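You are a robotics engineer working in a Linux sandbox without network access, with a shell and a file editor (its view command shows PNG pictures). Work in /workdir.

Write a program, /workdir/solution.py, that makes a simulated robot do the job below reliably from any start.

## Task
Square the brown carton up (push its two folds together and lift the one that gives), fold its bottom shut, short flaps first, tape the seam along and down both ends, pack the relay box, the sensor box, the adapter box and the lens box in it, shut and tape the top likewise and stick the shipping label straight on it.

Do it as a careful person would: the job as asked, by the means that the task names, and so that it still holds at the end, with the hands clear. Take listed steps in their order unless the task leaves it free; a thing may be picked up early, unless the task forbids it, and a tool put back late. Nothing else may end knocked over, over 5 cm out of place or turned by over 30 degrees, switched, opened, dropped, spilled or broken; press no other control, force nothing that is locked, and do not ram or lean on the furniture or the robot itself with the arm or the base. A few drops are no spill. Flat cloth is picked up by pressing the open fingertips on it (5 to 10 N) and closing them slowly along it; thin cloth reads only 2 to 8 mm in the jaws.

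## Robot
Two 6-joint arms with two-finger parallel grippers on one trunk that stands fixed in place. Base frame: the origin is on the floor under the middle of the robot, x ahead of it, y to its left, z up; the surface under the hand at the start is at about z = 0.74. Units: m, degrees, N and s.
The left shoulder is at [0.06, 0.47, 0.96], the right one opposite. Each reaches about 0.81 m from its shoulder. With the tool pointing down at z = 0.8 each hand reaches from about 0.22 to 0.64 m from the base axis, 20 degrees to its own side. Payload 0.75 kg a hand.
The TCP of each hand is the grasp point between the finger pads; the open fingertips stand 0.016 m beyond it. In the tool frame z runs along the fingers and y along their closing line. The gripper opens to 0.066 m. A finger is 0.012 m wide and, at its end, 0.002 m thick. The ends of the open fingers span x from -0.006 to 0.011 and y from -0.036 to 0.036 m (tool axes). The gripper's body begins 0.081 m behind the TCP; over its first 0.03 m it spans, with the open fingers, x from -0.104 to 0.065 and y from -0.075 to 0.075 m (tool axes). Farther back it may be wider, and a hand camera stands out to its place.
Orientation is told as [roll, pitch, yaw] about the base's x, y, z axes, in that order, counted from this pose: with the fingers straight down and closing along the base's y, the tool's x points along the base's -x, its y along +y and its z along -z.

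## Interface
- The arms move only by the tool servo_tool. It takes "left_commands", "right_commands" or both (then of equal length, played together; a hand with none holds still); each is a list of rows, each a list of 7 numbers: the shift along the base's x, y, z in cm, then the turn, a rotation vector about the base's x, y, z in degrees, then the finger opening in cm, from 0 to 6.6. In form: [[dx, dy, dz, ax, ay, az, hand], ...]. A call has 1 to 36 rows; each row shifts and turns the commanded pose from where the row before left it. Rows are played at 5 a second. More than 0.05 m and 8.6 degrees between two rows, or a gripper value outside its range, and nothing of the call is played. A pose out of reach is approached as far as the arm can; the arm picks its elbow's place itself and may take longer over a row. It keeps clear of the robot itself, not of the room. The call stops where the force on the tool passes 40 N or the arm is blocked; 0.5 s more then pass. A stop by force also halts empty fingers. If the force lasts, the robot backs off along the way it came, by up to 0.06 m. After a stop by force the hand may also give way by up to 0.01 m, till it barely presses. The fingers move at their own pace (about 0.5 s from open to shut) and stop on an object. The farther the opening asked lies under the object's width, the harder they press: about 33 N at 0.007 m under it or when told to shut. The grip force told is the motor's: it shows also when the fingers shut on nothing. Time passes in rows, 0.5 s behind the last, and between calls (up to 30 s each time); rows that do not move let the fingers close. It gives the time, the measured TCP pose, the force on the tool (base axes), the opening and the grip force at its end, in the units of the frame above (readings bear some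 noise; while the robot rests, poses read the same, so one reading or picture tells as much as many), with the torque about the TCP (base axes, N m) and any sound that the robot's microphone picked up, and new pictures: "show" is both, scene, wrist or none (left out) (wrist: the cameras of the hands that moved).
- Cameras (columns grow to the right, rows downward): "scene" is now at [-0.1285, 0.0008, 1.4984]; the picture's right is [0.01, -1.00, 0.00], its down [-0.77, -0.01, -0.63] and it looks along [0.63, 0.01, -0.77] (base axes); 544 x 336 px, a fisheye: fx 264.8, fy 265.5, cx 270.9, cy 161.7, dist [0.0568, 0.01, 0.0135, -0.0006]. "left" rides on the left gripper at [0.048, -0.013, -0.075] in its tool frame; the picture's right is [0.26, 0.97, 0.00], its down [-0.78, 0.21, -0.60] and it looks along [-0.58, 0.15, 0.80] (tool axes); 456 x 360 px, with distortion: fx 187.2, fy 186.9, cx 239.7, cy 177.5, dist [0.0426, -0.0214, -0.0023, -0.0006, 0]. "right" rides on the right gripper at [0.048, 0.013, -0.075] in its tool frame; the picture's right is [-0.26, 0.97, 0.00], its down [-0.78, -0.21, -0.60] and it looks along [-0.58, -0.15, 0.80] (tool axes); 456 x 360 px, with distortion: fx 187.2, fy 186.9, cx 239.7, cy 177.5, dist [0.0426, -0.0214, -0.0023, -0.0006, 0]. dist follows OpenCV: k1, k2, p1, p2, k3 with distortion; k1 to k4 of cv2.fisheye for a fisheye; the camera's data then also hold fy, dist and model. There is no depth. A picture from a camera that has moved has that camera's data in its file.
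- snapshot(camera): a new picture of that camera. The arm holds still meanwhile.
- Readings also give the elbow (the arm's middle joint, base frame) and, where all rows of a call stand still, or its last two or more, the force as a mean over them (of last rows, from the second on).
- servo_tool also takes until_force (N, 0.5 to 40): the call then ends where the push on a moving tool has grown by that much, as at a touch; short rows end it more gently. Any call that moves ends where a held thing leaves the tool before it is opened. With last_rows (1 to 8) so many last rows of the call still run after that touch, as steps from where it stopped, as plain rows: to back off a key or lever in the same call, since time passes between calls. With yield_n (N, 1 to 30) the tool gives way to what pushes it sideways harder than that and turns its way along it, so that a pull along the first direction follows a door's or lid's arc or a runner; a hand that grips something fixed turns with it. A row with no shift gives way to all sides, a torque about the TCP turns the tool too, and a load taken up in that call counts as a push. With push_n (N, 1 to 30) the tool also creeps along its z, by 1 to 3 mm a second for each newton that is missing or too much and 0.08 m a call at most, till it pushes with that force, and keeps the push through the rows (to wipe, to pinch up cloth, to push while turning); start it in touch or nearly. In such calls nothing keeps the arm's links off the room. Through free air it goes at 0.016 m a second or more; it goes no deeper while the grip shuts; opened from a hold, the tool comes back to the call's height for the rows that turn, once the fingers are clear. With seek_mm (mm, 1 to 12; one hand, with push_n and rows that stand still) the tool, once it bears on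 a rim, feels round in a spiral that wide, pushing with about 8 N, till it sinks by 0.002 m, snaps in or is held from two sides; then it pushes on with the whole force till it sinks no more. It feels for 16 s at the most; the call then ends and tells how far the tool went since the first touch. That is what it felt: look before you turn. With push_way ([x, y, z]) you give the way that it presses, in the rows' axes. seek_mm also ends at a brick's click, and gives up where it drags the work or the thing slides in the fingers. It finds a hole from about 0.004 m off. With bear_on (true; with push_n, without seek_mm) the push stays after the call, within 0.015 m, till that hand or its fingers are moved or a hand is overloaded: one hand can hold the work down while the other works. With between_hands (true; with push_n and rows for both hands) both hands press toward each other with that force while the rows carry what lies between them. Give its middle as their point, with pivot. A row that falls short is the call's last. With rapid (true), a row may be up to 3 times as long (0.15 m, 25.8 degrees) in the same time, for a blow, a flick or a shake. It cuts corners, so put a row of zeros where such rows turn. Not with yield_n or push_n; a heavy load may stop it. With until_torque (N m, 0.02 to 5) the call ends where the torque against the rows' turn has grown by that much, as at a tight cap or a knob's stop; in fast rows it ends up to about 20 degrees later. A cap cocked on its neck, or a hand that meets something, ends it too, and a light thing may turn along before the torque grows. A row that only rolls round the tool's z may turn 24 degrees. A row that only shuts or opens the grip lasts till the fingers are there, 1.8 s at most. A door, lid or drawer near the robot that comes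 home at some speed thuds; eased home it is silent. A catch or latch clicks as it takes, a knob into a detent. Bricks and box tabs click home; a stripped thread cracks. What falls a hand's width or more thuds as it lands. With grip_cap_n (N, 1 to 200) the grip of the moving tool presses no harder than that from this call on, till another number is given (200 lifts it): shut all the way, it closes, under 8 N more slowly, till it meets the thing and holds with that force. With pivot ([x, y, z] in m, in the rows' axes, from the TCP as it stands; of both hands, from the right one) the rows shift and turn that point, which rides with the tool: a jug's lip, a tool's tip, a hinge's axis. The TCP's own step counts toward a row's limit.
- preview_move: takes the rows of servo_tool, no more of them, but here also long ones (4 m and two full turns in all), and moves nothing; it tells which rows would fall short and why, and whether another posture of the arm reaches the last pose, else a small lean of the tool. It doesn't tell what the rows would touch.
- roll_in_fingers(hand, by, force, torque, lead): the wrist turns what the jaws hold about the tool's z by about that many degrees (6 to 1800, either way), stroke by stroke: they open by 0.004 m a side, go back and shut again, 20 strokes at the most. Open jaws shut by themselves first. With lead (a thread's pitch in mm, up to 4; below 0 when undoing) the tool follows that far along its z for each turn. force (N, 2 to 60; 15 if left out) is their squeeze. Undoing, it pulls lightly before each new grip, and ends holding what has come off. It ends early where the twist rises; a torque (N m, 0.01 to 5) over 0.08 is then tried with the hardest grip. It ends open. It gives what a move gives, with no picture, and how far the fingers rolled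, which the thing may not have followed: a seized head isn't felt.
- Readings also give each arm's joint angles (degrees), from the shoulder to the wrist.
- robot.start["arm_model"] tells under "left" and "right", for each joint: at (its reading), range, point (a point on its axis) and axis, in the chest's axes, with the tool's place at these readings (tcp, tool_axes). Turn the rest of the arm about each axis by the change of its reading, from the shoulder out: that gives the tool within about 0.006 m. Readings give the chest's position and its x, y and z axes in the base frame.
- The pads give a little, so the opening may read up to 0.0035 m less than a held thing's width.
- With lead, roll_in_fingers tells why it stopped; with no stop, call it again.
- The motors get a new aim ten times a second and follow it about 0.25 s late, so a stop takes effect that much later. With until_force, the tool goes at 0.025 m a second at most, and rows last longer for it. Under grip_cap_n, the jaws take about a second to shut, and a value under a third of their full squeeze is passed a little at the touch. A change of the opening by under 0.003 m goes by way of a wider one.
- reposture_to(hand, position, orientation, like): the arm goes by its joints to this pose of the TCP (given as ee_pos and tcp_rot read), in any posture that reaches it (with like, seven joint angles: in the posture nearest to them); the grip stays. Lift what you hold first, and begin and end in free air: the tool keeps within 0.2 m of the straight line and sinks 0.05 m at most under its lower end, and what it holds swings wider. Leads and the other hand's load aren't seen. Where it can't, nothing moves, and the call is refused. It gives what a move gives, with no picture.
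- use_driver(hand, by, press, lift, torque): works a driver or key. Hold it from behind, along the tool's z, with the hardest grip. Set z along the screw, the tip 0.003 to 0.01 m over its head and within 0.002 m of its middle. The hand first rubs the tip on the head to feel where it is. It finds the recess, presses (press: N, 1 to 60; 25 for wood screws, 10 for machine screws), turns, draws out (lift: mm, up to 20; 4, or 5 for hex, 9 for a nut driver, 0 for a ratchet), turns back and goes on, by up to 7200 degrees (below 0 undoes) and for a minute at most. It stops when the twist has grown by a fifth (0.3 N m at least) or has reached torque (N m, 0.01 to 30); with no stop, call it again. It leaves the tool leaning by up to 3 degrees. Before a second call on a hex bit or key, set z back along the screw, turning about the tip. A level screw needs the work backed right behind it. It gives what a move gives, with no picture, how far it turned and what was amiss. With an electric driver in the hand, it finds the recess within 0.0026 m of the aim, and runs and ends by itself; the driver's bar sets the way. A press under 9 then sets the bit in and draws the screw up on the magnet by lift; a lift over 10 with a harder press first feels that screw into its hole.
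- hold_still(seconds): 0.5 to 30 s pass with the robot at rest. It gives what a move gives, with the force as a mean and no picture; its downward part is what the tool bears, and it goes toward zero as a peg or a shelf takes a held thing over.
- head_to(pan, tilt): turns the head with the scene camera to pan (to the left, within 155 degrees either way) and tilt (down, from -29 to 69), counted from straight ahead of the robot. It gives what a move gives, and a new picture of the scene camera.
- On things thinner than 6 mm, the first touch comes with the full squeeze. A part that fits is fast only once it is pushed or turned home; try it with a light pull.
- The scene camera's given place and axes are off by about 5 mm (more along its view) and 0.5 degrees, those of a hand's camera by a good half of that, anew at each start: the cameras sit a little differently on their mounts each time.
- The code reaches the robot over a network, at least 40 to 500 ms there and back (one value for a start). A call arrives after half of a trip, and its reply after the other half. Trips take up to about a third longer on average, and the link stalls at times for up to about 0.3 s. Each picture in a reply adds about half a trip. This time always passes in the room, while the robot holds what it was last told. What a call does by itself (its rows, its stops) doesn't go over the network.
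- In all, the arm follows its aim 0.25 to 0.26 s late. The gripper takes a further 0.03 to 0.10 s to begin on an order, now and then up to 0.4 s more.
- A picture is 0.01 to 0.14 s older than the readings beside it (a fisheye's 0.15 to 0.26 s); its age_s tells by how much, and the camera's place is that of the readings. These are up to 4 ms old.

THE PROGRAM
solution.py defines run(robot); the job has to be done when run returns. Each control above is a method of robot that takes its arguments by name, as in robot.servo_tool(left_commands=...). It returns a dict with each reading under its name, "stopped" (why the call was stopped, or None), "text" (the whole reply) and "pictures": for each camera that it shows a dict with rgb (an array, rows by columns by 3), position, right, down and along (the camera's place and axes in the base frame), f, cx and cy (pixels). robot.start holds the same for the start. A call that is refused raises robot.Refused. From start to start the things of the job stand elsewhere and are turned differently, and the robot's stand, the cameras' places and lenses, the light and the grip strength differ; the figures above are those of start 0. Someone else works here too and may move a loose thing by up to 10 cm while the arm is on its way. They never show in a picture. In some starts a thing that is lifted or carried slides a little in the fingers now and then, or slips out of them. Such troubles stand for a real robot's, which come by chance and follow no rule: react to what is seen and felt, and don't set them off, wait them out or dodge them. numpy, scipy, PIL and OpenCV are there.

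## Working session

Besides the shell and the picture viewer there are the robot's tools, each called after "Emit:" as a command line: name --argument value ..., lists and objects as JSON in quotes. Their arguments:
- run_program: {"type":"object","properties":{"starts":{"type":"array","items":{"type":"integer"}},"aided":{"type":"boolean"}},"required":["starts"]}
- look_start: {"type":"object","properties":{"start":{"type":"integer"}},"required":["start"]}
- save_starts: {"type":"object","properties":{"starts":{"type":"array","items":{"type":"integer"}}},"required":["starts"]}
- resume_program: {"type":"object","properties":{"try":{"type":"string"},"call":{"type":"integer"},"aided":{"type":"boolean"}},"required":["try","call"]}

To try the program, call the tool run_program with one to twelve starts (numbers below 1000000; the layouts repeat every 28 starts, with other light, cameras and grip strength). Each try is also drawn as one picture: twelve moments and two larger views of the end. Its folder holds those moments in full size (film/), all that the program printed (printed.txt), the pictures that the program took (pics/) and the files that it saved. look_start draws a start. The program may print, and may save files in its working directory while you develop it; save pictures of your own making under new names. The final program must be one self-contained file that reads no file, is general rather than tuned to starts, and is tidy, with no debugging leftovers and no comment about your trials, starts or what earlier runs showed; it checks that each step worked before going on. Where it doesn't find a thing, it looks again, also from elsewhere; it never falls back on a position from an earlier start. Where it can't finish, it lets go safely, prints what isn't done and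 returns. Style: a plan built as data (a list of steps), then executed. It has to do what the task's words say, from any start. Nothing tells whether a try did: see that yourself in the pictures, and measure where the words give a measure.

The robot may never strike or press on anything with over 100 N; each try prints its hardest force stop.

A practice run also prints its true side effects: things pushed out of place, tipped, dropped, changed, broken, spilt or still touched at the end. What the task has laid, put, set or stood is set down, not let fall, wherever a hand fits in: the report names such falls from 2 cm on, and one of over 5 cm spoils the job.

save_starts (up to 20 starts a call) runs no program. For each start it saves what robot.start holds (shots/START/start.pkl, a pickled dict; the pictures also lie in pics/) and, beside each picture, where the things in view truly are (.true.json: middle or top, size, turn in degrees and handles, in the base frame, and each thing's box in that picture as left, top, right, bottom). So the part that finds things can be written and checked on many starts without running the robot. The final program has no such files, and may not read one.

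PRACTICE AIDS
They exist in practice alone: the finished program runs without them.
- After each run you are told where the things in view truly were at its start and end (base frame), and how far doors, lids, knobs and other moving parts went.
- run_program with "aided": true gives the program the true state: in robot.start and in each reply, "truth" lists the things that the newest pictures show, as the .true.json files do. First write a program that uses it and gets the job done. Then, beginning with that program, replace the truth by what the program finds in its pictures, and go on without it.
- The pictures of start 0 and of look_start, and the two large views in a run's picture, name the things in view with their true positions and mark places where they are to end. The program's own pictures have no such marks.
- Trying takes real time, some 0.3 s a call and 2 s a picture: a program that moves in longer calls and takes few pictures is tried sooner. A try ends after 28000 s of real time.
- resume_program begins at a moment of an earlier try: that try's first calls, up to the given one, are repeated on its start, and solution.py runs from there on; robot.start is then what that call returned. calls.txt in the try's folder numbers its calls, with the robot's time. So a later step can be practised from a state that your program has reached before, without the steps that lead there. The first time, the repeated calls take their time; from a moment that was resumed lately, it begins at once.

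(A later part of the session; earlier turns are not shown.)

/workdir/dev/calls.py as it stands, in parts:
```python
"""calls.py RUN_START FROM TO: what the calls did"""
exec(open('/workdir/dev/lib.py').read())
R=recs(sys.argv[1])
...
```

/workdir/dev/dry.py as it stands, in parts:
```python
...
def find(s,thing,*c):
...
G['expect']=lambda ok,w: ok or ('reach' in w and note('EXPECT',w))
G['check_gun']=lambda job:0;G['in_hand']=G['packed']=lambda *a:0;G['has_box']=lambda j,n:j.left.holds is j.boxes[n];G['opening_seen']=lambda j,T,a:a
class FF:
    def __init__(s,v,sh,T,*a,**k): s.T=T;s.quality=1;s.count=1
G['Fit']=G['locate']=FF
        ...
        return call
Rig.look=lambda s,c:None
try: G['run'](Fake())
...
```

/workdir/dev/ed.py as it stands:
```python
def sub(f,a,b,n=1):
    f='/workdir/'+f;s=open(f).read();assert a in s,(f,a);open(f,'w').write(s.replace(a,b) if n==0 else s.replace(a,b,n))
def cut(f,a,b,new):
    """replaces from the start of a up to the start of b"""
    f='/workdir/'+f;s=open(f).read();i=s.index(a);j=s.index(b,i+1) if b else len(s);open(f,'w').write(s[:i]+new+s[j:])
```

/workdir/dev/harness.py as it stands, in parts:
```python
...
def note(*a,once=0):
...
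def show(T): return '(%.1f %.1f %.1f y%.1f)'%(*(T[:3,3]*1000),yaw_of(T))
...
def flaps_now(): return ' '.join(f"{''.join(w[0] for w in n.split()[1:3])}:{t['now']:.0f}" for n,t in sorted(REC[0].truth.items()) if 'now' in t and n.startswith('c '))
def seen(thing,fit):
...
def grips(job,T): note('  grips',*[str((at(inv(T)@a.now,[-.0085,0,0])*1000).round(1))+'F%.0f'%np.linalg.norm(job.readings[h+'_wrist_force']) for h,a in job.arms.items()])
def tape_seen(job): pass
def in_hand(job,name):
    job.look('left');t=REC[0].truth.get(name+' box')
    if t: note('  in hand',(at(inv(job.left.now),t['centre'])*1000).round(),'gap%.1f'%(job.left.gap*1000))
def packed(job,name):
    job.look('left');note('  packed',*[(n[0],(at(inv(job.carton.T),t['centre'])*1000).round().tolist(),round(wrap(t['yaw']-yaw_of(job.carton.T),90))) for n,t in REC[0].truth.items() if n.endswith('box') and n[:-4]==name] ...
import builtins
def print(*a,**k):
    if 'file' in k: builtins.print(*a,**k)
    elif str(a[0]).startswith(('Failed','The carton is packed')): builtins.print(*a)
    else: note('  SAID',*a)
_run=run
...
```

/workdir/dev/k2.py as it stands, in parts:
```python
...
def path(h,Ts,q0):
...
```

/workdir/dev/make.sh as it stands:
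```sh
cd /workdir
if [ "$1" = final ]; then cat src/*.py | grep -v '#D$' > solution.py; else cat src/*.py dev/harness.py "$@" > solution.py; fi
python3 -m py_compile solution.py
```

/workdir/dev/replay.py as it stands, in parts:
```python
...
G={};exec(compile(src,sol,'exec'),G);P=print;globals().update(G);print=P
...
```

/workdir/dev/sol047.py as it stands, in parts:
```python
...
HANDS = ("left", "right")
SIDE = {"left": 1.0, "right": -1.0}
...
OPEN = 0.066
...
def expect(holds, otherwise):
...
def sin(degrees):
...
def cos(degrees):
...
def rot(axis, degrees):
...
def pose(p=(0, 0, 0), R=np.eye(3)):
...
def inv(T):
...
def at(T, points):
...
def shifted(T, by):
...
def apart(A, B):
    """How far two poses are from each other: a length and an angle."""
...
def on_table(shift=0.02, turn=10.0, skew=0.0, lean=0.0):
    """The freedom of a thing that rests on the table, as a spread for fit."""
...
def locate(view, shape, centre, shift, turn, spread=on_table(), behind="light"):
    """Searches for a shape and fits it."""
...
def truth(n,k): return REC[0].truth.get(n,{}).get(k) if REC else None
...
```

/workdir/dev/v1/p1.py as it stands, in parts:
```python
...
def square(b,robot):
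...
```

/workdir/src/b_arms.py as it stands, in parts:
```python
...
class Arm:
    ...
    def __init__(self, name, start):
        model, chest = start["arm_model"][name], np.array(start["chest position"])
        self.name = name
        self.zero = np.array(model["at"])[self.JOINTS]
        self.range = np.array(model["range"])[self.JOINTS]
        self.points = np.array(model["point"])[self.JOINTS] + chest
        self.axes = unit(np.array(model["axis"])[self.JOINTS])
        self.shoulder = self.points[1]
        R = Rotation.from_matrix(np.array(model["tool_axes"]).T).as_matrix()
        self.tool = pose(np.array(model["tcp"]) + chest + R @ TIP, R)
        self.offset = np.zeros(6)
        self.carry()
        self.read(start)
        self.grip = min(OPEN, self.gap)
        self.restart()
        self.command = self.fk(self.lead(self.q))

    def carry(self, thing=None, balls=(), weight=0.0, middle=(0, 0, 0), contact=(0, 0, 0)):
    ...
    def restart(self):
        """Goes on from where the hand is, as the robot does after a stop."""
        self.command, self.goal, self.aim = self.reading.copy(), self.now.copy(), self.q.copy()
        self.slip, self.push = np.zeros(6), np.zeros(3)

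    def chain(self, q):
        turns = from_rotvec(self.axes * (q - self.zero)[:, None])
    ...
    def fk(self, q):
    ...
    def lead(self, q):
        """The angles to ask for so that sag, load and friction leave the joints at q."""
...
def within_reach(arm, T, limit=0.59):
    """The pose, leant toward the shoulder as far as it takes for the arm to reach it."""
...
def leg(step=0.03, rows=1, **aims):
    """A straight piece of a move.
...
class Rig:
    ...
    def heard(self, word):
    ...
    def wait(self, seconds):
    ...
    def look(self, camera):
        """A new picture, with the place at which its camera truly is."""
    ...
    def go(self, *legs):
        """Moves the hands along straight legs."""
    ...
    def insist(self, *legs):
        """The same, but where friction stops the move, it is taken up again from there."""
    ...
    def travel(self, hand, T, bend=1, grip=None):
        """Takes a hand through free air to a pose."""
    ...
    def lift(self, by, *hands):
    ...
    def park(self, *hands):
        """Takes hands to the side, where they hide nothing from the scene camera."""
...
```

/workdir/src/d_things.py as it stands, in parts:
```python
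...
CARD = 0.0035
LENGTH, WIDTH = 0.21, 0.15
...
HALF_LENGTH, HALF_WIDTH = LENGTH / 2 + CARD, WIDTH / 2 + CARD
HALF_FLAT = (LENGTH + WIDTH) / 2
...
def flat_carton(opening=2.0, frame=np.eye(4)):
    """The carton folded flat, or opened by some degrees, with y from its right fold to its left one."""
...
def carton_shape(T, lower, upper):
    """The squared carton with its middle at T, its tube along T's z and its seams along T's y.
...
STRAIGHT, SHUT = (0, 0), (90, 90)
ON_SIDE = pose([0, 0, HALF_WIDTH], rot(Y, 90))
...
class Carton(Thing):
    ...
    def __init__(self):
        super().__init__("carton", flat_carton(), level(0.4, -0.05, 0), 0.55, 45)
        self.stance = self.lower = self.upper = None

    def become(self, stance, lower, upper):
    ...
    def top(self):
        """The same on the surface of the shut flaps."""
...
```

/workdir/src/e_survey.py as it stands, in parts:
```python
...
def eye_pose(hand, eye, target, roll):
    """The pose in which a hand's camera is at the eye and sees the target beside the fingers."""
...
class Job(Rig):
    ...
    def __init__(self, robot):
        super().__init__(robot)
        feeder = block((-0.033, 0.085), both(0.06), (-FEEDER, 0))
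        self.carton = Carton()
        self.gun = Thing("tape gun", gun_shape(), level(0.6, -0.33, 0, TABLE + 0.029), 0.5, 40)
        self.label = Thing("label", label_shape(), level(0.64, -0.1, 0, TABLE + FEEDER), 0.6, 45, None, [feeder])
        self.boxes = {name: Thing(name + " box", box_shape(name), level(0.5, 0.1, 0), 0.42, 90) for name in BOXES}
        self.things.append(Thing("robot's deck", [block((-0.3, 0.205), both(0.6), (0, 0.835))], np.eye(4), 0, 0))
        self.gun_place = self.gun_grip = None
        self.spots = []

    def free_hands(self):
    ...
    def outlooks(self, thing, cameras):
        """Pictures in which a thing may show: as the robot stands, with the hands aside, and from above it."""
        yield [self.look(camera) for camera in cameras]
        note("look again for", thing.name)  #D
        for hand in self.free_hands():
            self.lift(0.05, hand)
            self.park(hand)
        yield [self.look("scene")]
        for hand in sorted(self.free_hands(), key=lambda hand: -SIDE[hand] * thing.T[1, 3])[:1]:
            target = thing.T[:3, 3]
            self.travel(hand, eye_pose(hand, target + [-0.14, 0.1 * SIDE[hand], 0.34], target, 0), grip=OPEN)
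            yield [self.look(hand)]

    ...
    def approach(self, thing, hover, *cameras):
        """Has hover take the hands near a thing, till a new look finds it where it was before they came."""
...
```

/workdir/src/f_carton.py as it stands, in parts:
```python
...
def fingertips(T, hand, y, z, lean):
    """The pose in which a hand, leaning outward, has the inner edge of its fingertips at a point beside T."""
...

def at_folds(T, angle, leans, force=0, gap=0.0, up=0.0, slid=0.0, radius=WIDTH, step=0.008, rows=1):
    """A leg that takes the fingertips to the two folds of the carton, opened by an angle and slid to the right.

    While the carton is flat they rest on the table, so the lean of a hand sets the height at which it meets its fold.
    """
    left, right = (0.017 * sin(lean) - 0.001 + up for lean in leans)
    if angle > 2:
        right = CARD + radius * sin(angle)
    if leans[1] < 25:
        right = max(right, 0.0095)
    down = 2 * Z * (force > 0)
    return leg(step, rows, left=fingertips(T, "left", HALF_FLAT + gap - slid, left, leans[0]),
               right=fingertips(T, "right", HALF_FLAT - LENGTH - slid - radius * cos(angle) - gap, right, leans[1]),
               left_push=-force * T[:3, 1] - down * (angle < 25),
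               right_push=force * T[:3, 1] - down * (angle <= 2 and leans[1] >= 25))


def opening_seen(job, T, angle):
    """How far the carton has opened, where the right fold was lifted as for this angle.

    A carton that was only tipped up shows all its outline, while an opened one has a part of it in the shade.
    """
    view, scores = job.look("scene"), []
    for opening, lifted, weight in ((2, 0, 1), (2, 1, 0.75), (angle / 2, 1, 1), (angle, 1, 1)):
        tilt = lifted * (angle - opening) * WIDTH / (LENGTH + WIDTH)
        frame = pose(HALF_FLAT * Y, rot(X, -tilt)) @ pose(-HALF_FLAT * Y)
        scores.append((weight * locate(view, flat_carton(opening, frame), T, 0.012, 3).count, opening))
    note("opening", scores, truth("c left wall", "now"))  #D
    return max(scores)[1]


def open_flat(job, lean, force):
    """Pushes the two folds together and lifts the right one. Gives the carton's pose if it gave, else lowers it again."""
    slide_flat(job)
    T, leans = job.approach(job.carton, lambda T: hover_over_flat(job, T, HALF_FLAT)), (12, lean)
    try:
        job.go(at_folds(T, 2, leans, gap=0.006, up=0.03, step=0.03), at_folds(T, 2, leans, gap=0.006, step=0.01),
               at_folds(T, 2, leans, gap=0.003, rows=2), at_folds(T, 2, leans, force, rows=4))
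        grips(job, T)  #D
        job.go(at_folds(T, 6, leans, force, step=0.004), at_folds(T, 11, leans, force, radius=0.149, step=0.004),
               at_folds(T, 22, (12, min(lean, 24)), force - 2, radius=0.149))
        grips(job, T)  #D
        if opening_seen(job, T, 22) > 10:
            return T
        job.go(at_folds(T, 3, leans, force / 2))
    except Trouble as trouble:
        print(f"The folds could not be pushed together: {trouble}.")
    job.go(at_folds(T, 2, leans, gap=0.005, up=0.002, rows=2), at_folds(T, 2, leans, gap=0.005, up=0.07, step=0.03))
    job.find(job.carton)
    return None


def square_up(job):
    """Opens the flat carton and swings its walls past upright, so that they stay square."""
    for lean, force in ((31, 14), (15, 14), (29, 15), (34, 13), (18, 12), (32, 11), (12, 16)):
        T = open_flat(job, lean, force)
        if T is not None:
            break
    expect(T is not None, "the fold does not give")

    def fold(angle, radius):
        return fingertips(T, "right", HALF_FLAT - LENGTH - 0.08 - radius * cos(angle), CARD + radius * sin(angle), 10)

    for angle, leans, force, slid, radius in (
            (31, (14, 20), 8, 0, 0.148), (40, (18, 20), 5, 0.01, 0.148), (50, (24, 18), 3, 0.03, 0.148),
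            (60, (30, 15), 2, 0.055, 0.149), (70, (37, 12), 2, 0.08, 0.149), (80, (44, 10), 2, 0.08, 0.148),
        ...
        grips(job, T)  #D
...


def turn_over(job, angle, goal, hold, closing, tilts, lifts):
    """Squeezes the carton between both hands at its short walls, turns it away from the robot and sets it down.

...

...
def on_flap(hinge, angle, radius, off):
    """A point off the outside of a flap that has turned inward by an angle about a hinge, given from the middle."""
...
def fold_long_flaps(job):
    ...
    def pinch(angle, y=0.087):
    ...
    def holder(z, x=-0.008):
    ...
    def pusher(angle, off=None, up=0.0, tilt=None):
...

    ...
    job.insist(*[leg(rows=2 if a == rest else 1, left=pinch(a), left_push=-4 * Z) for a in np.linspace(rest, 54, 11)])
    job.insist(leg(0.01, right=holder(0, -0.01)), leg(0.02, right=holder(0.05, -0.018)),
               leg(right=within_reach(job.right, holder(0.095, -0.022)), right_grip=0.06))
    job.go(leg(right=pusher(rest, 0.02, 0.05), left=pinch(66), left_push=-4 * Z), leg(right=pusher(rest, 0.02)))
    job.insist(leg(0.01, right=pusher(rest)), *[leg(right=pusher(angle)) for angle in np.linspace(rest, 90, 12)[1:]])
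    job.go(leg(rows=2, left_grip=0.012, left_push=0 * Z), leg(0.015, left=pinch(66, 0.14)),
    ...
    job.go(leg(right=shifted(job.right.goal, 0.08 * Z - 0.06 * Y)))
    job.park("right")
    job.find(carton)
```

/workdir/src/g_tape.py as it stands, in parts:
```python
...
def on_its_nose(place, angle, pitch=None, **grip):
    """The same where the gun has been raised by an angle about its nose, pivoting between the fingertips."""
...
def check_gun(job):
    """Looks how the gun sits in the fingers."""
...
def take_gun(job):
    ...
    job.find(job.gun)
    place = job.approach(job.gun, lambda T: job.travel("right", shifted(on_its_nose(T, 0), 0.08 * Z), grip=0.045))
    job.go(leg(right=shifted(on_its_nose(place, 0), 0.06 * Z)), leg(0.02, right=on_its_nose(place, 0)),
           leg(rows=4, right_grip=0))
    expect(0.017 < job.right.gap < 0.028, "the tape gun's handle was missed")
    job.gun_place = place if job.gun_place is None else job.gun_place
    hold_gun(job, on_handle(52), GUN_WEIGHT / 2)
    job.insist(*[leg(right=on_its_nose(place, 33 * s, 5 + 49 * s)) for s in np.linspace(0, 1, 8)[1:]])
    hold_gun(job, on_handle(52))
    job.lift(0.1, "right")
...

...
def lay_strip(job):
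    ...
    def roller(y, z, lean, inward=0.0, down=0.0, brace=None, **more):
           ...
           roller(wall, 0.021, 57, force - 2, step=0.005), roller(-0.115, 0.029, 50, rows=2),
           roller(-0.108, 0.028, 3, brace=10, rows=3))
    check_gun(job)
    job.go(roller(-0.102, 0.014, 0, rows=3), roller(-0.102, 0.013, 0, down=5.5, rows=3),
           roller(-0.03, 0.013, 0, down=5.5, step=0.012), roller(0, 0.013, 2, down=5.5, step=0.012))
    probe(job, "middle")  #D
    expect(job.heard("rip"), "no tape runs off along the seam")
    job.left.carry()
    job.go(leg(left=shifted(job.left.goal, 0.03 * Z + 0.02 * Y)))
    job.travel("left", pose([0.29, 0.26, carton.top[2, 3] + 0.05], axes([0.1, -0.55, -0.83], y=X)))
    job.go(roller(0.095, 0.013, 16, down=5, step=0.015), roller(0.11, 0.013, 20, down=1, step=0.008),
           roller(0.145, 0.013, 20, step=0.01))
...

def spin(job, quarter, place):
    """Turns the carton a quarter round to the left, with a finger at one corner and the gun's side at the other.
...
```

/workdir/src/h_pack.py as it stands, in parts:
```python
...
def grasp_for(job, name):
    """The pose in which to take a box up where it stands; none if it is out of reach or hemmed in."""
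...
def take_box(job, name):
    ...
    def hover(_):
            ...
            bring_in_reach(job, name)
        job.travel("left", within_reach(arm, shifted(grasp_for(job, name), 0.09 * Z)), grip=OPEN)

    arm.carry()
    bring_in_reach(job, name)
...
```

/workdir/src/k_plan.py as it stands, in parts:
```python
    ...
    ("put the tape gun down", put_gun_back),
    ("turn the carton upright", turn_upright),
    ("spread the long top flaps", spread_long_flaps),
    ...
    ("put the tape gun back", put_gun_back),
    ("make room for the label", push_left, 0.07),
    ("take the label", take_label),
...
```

View /workdir/view/a.png

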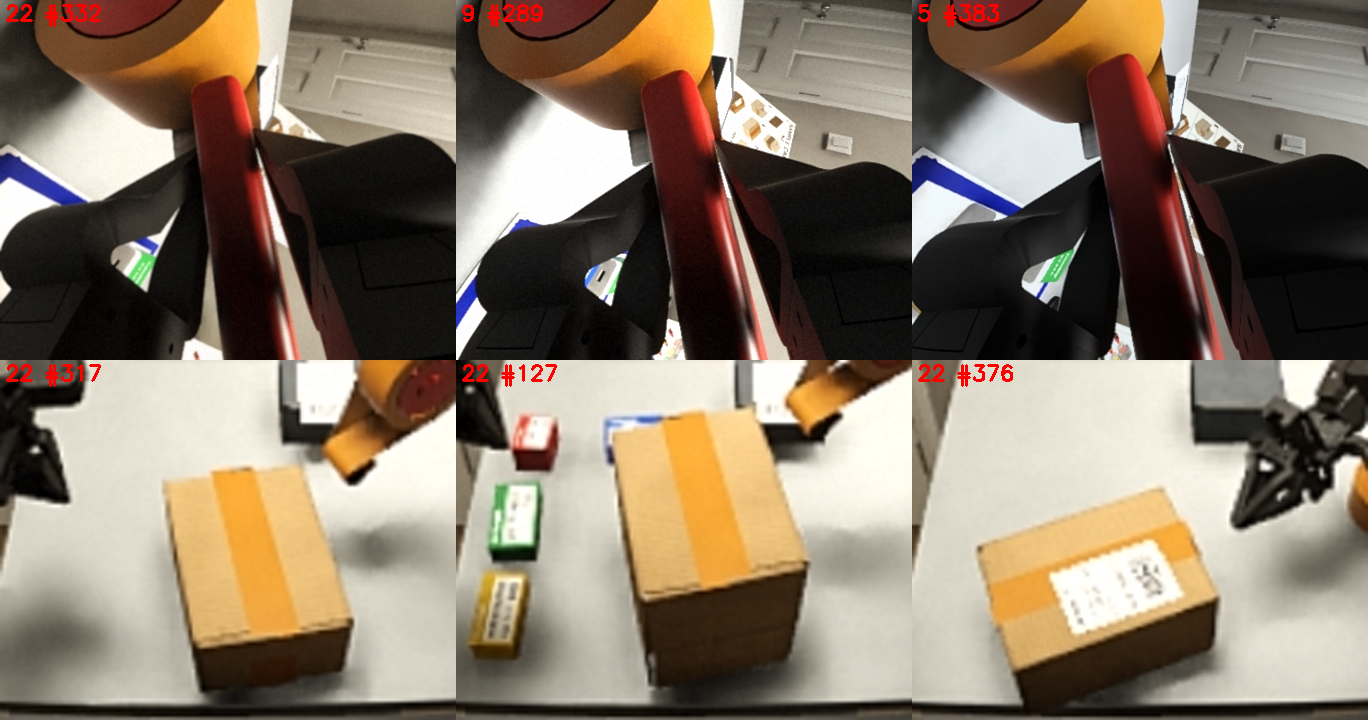

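```bash
cd /workdir
cat > /tmp/p.py <<'E'
import sys;sys.path.insert(0,'/workdir/dev')
from ed import *
sub('src/b_arms.py','''        self.restart()
        self.command = self.fk(self.lead(self.q))
''','''        self.restart()
''')
sub('src/b_arms.py','''        self.command, self.goal, self.aim = self.reading.copy(), self.now.copy(), self.q.copy()
        self.slip, self.push = np.zeros(6), np.zeros(3)
''','''        self.slip, self.push = np.zeros(6), np.zeros(3)
        self.command, self.goal, self.aim = self.fk(self.lead(self.q)), self.now.copy(), self.q.copy()
''')
sub('src/e_survey.py','''        for hand in self.free_hands():
            self.lift(0.05, hand)
            self.park(hand)
''','''        for hand in self.free_hands():
            if self.arms[hand].goal[2, 3] < 0.95:
                self.lift(0.05, hand)
            self.park(hand)
''')
# squaring
cut('src/f_carton.py','def at_folds','def opening_seen','''def at_folds(T, angle, leans, force=0, gap=0.0, up=0.0, slid=0.0, radius=WIDTH, step=0.008, rows=1):
    """A leg that takes the fingertips to the two folds of the carton, opened by an angle and slid to the right.

    While the carton is flat they rest on the table, so the lean of a hand sets the height at which it meets its fold.
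    As the left wall rises, the left hand climbs it, to keep its body off the wall's top.
    """
    left, right = (0.017 * sin(lean) - 0.001 + up for lean in leans)
    climb = np.interp(angle, [35, 60, 85], [0, 0.004, 0.03])
    if angle > 2:
        right = CARD + radius * sin(angle) + up
    if leans[1] < 25:
        right = max(right, 0.0095)
    down = 2 * Z * (force > 0)
    return leg(step, rows,
               left=fingertips(T, "left", HALF_FLAT + gap - slid - climb * cos(angle) / sin(angle), left + climb, leans[0]),
               right=fingertips(T, "right", HALF_FLAT - LENGTH - slid - radius * cos(angle) - gap, right, leans[1]),
               left_push=-force * T[:3, 1] - down * (angle < 25),
               right_push=force * T[:3, 1] - down * (angle <= 2 and leans[1] >= 25))


''')
cut('src/f_carton.py','def square_up(job):','def turn_over','''# The swing of the walls: their angle, the hands' leans, their force, the share of the slide, the right hand's radius.
SWING = [(31, (14, 20), 8, 0, 0.148), (40, (18, 20), 5, 0.1, 0.148), (50, (24, 18), 3, 0.4, 0.148),
         (60, (30, 15), 2, 0.7, 0.149), (70, (37, 12), 2, 1, 0.149), (80, (44, 10), 2, 1, 0.148),
         (86, (46, 10), 2, 1, 0.144), (93, (48, 10), 1, 1, 0.141)]


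def take_up_again(job):
    """Puts the fingertips back to the folds of a carton that has fallen back half open. Gives its pose."""
    carton, opening = job.carton, job.carton.opening

    def hover(T):
        for hand in HANDS:
            job.travel(hand, at_folds(T, opening, (14, 20), gap=0.012, up=0.06)[hand], grip=0.028)

    T = job.approach(carton, hover)
    job.insist(at_folds(T, opening, (14, 20), gap=0.008, step=0.015), at_folds(T, opening, (14, 20), 7, rows=4))
    return T


def find_opening(job):
    """Looks how far the walls have stayed up."""
    job.park(*HANDS)
    carton, view = job.carton, job.look("scene")
    fits = {opening: locate(view, flat_carton(opening), carton.T, 0.1, 15) for opening in (2, 12, 20, 28, 36, 46, 58)}
    carton.opening = max(fits, key=lambda opening: fits[opening].count * fits[opening].quality)
    carton.T, carton.shape = fits[carton.opening].T, flat_carton(carton.opening)
    note("opening found", carton.opening, show(carton.T), flaps_now())  #D


def square_up(job):
    """Opens the flat carton and swings its walls past upright, so that they stay square."""
    carton = job.carton
    if carton.opening > 2:
        find_opening(job)
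    if carton.opening > 2:
        T = take_up_again(job)
    else:
        ways = ((31, 13.5), (30, 12.5), (33, 13), (28, 14), (15, 14), (34, 12), (18, 12), (31, 15))
        T = next((T for T in (open_flat(job, *way) for way in ways) if T is not None), None)
        expect(T is not None, "the fold does not give")
        job.middle = T[1, 3]
    slide = np.clip(0.08 + T[1, 3] - job.middle, 0, 0.11)

    def fold(angle, radius):
        return fingertips(T, "right", HALF_FLAT - LENGTH - slide - radius * cos(angle), CARD + radius * sin(angle), 10)

    swing, carton.opening = [entry for entry in SWING if entry[0] > carton.opening], 90
    for angle, leans, force, share, radius in swing:
        job.insist(at_folds(T, angle, leans, force, slid=share * slide, radius=radius))
        grips(job, T)  #D
    left = job.left.goal
    job.go(leg(left=shifted(left, T[:3, :3] @ [0, 0.06, 0.05])), leg(left=shifted(left, T[:3, :3] @ [0, 0.13, 0.17])))
    job.look("scene"); note("  93:", flaps_now())  #D
    for angles in ((100, 110), (120, 130, 134)):
        job.insist(*[leg(0.008, right=fold(angle, 0.142)) for angle in angles])
    job.wait(10)
    job.go(*[leg(0.015, right=fold(angle, 0.146)) for angle in (130, 120, 110, 100, 90)], leg(right=fold(90, 0.2)))
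    shape = carton_shape(ON_SIDE, STRAIGHT, STRAIGHT)
    fit = locate(job.look("scene"), shape, T @ pose([0, HALF_FLAT - LENGTH / 2 - slide, 0]), 0.03, 8, on_table(lean=5))
    seen(carton, fit); note("  lean", round(fit.lean, 1))  #D
    expect(fit.quality > 0.6 and abs(fit.lean) < 14, "the carton does not stay square")
    carton.T = fit.T
    carton.become(ON_SIDE, STRAIGHT, STRAIGHT)


''')
sub('src/d_things.py','''        self.stance = self.lower = self.upper = None
''','''        self.opening, self.stance, self.lower, self.upper = 2, None, None, None
''')
sub('src/e_survey.py','''        self.gun_place = self.gun_grip = None
''','''        self.gun_place = self.gun_grip = self.middle = None
''')
# long flaps
sub('src/f_carton.py','''    job.insist(leg(0.01, right=holder(0, -0.01)), leg(0.02, right=holder(0.05, -0.018)),
               leg(right=within_reach(job.right, holder(0.095, -0.022)), right_grip=0.06))
    job.go(leg(right=pusher(rest, 0.02, 0.05), left=pinch(66), left_push=-4 * Z), leg(right=pusher(rest, 0.02)))
''','''    job.insist(leg(rows=3, right=holder(-0.012, -0.01), right_grip=0.035), leg(0.02, right=holder(0.05, -0.018)),
               leg(right=within_reach(job.right, holder(0.095, -0.022))))
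    job.go(leg(right=pusher(rest, 0.025, 0.05), right_grip=0.06, left=pinch(66), left_push=-4 * Z),
           leg(right=pusher(rest, 0.025)))
''')
sub('src/f_carton.py','''    job.park("right")
    job.find(carton)
''','''    job.park("right")
    job.find(carton)
    flaps_seen(job)  #D
''')
# gun
sub('src/g_tape.py','''           leg(rows=4, right_grip=0))
    expect(0.017 < job.right.gap < 0.028, "the tape gun's handle was missed")''','''           leg(rows=4, right_grip=0.0205))
    expect(0.021 < job.right.gap < 0.028, "the tape gun's handle was missed")
    note("  light gap", job.right.gap, job.readings["right_gripper_force"])  #D''')
sub('src/g_tape.py','''    job.insist(*[leg(right=on_its_nose(place, 33 * s, 5 + 49 * s)) for s in np.linspace(0, 1, 8)[1:]])
''','''    job.insist(*[leg(0.02, right=on_its_nose(place, 45 * s, 5 + 50 * s)) for s in np.linspace(0, 1, 8)[1:]])
    job.go(leg(rows=3, right_grip=0))
''')
sub('src/g_tape.py','shifted(on_its_nose(T, 0), 0.08 * Z), grip=0.045))\n    job.go(leg(right=shifted(on_its_nose(place, 0), 0.06 * Z)), ','shifted(on_its_nose(T, 0), 0.055 * Z), grip=0.045))\n    job.go(leg(right=shifted(on_its_nose(place, 0), 0.05 * Z)), ')
cut('src/g_tape.py','    job.go(roller(0.095, 0.013, 16','def spin','''    for force in (5, 7, 9):
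        job.go(roller(0.085, 0.013, 14, down=force, step=0.015), roller(0.106, 0.013, 16, down=force, step=0.007),
               roller(0.107, 0.013, 16, down=force, rows=2), roller(0.118, 0.013, 20, step=0.006),
               roller(0.145, 0.013, 20, step=0.01))
        job.go(roller(0.15, -0.016, 18, step=0.006))
        if not job.heard("snap"):
            job.go(roller(0.149, -0.03, 14, step=0.004))
        if job.heard("snap"):
            break
        note("NOT CUT")  #D
        job.go(roller(0.15, 0.025, 16), roller(0.08, 0.022, 14))
    expect(job.heard("snap"), "the tape is not cut")
    job.go(roller(0.165, 0, 18), roller(0.16, 0.05, 25), roller(-0.16, 0.06, 20))
    job.find(carton)
    tape_seen(job)  #D
    expect(unbroken, "the tape has skipped a piece")


''')
sub('src/g_tape.py','''           roller(-0.108, 0.028, 3, brace=10, rows=3))
    check_gun(job)
''','''           roller(-0.108, 0.028, 3, brace=10, rows=3))
    unbroken = not job.heard("snap")
    check_gun(job)
''')
sub('src/g_tape.py','''    expect(job.heard("rip"), "no tape runs off along the seam")
''','''    expect(job.heard("rip"), "no tape runs off along the seam")
    unbroken = unbroken and not job.heard("snap")
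''')
sub('src/h_pack.py','''shifted(grasp_for(job, name), 0.09 * Z)), grip=OPEN)
''','''shifted(grasp_for(job, name), 0.09 * Z)), grip=OPEN)
        job.go(leg(left=within_reach(arm, shifted(grasp_for(job, name), 0.05 * Z), 0.603)))
''')
sub('dev/harness.py','def tape_seen(job): pass','''def tape_seen(job):
    v=job.look('scene');ys=np.arange(-.099,.1,.011)
    note('  tape',''.join(str(min(9,int(10*v.share('tape',at(job.carton.top,[(x,y,0) for x in(-.012,0,.012)]))))) for y in ys),'beside %.1f'%v.share('tape',at(job.carton.top,[(x,y,0) for x in(-.05,.05) for y in ys])))
def flaps_seen(job):
    v=job.look('left');note('  flaps',[[round(v.share('card',at(job.carton.hinges,[on_flap(s*WIDTH/2*X,a,r,0)+y*Y for r in(.055,.068) for y in(-.09,-.06,-.03)])),1) for a in(-30,0,25,45)] for s in(-1,1)])
def ends_seen(job):
    for h,s in SIDE.items():
        tg=at(job.carton.top,[0,s*HALF_LENGTH,-.04]);eye=at(job.carton.top,[-.02,s*(HALF_LENGTH+.15),.09])
        job.travel(h,eye_pose(h,eye,tg,0),grip=OPEN);v=job.look(h)
        note('  end',h,''.join(str(min(9,int(10*v.share('tape',at(job.carton.top,[(x,s*HALF_LENGTH,z) for x in(-.012,0,.012)]))))) for z in np.arange(-.006,-.1,-.006)))
    job.park(*HANDS)''')
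sub('src/k_plan.py','''    ("turn the carton upright"''','''    ("ends", lambda job: ends_seen(job)),  #D
    ("turn the carton upright"''')
sub('src/k_plan.py','''    ("make room''','''    ("ends", lambda job: ends_seen(job)),  #D
    ("make room''')
sub('dev/dry.py',"G['in_hand']=","G['tape_seen']=G['flaps_seen']=G['seen']=G['in_hand']=")
sub('dev/dry.py',"s.count=1","s.count=1;s.lean=0")
sub('dev/dry.py',"Rig.look=lambda s,c:None","class V: share=lambda *a:0\nRig.look=lambda s,c:V()")
E
python3 /tmp/p.py; sed -i 's/|slip\//|slip|NOT CUT\//' dev/s.sh; sh dev/make.sh; for s in 22 2 10 15; do echo "-- $s $(python3 dev/dry.py $s 1 2>&1 | grep -E 'IK|EXPECT|TROUBLE|Error|Failed|route.* -0\.0[1-9]' | cut -c1-110| head -5)"; done; W=130 sh dev/l.sh 047 15 "== square" | grep -B3 -A3 IK;  W=130 sh dev/l.sh 047 2 "== pack the adapter" | head -6
```

```text
-- 22 
-- 2 
-- 10 
-- 15 
#58   see carton (376.8 -51.4 740.0 y-11.3) q0.95 n141  bb:0 bt:-0 bw:178 fb:0 ft:0 lb:0 lt:0 lw:2 rb:-0 rw:2
#60   see carton (377.8 -57.4 740.0 y-12.9) q0.91 n132  bb:0 bt:-0 bw:178 fb:0 ft:0 lb:0 lt:0 lw:2 rb:0 rw:2
#63   see carton (377.6 -57.1 740.0 y-13.0) q0.97 n176  bb:0 bt:-0 bw:178 fb:0 ft:0 lb:0 lt:0 lw:2 rb:0 rw:2
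#63 IK right 0.0 [  25.   17.  137.   78.   24. -124.]
#64   grips [ -1.5 175.5   2.9]F20 [  -0.2 -174.7    7.8]F19
#65   grips [ -1.7 173.9   2.8]F17 [   1.3 -168.    56. ]F16
#66 opening [(66, 2), (107.25, 2), (114, 11.0), (115, 22)] 20.3
#215 == pack the adapter box t=503 17:47:28
#216   see adapter box (603.7 65.6 740.0 y81.9) q0.33 n14 err [-6. -5.] 1
#216 look again for adapter box
#221   see adapter box (603.0 65.1 740.0 y84.6) q0.33 n14 err [-7. -6.] 4
#223   see adapter box (607.5 65.2 740.0 y81.0) q1.00 n84 err [-2. -6.] 0
#226   see adapter box (607.7 64.8 740.0 y80.9) q0.82 n136 err [-2. -6.] -0
```

```bash
cd /workdir && cat > /tmp/p.py <<'E'
import sys;sys.path.insert(0,'/workdir/dev')
from ed import *
cut('src/f_carton.py','def opening_seen','def open_flat','''def has_opened(job, T, angle, closer):
    """Whether the carton has opened where its right fold was lifted as for this angle and the hands came so much closer.

    It may instead have slipped down, or have tipped up as a whole; then its folds are as far apart as before.
    """
    view, counts = job.look("scene"), []
    for opening, lifted in ((2, 0), (2, 1), (angle / 2, 1), (angle, 1)):
        tilt = lifted * (angle - opening) * WIDTH / (LENGTH + WIDTH)
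        frame = pose(HALF_FLAT * Y, rot(X, -tilt)) @ pose(-HALF_FLAT * Y)
        counts.append(locate(view, flat_carton(opening, frame), T, 0.012, 3).count)
    note("opening", counts, round(closer, 4), truth("c left wall", "now"))  #D
    return max(counts[2:]) > max(counts[0], counts[1] * (closer < 0.0065))


def span(job, T):
    """How far the inner edges of the two hands' fingertips are apart."""
    left, right = (at(inv(T) @ arm.now, [-0.0085, 0, 0])[1] for arm in job.arms.values())
    return left - right


''')
sub('src/f_carton.py','''        grips(job, T)  #D
        job.go(at_folds(T, 6''','''        grips(job, T)  #D
        flat = span(job, T)
        job.go(at_folds(T, 6''')
sub('src/f_carton.py','if opening_seen(job, T, 22) > 10:','if has_opened(job, T, 22, flat - span(job, T)):')
sub('dev/dry.py',"G['opening_seen']=lambda j,T,a:a","G['has_opened']=lambda *a:1")
E
python3 /tmp/p.py; sh dev/make.sh; python3 dev/dry.py 10 | tail -2
```

```text
The carton is packed, taped and labelled.
/workdir/solution.py:354: UserWarning: Gimbal lock detected. Setting third angle to zero since it is not possible to uniquely determine all angles.
  reply = self.take(self.robot.servo_tool(**commands))
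```

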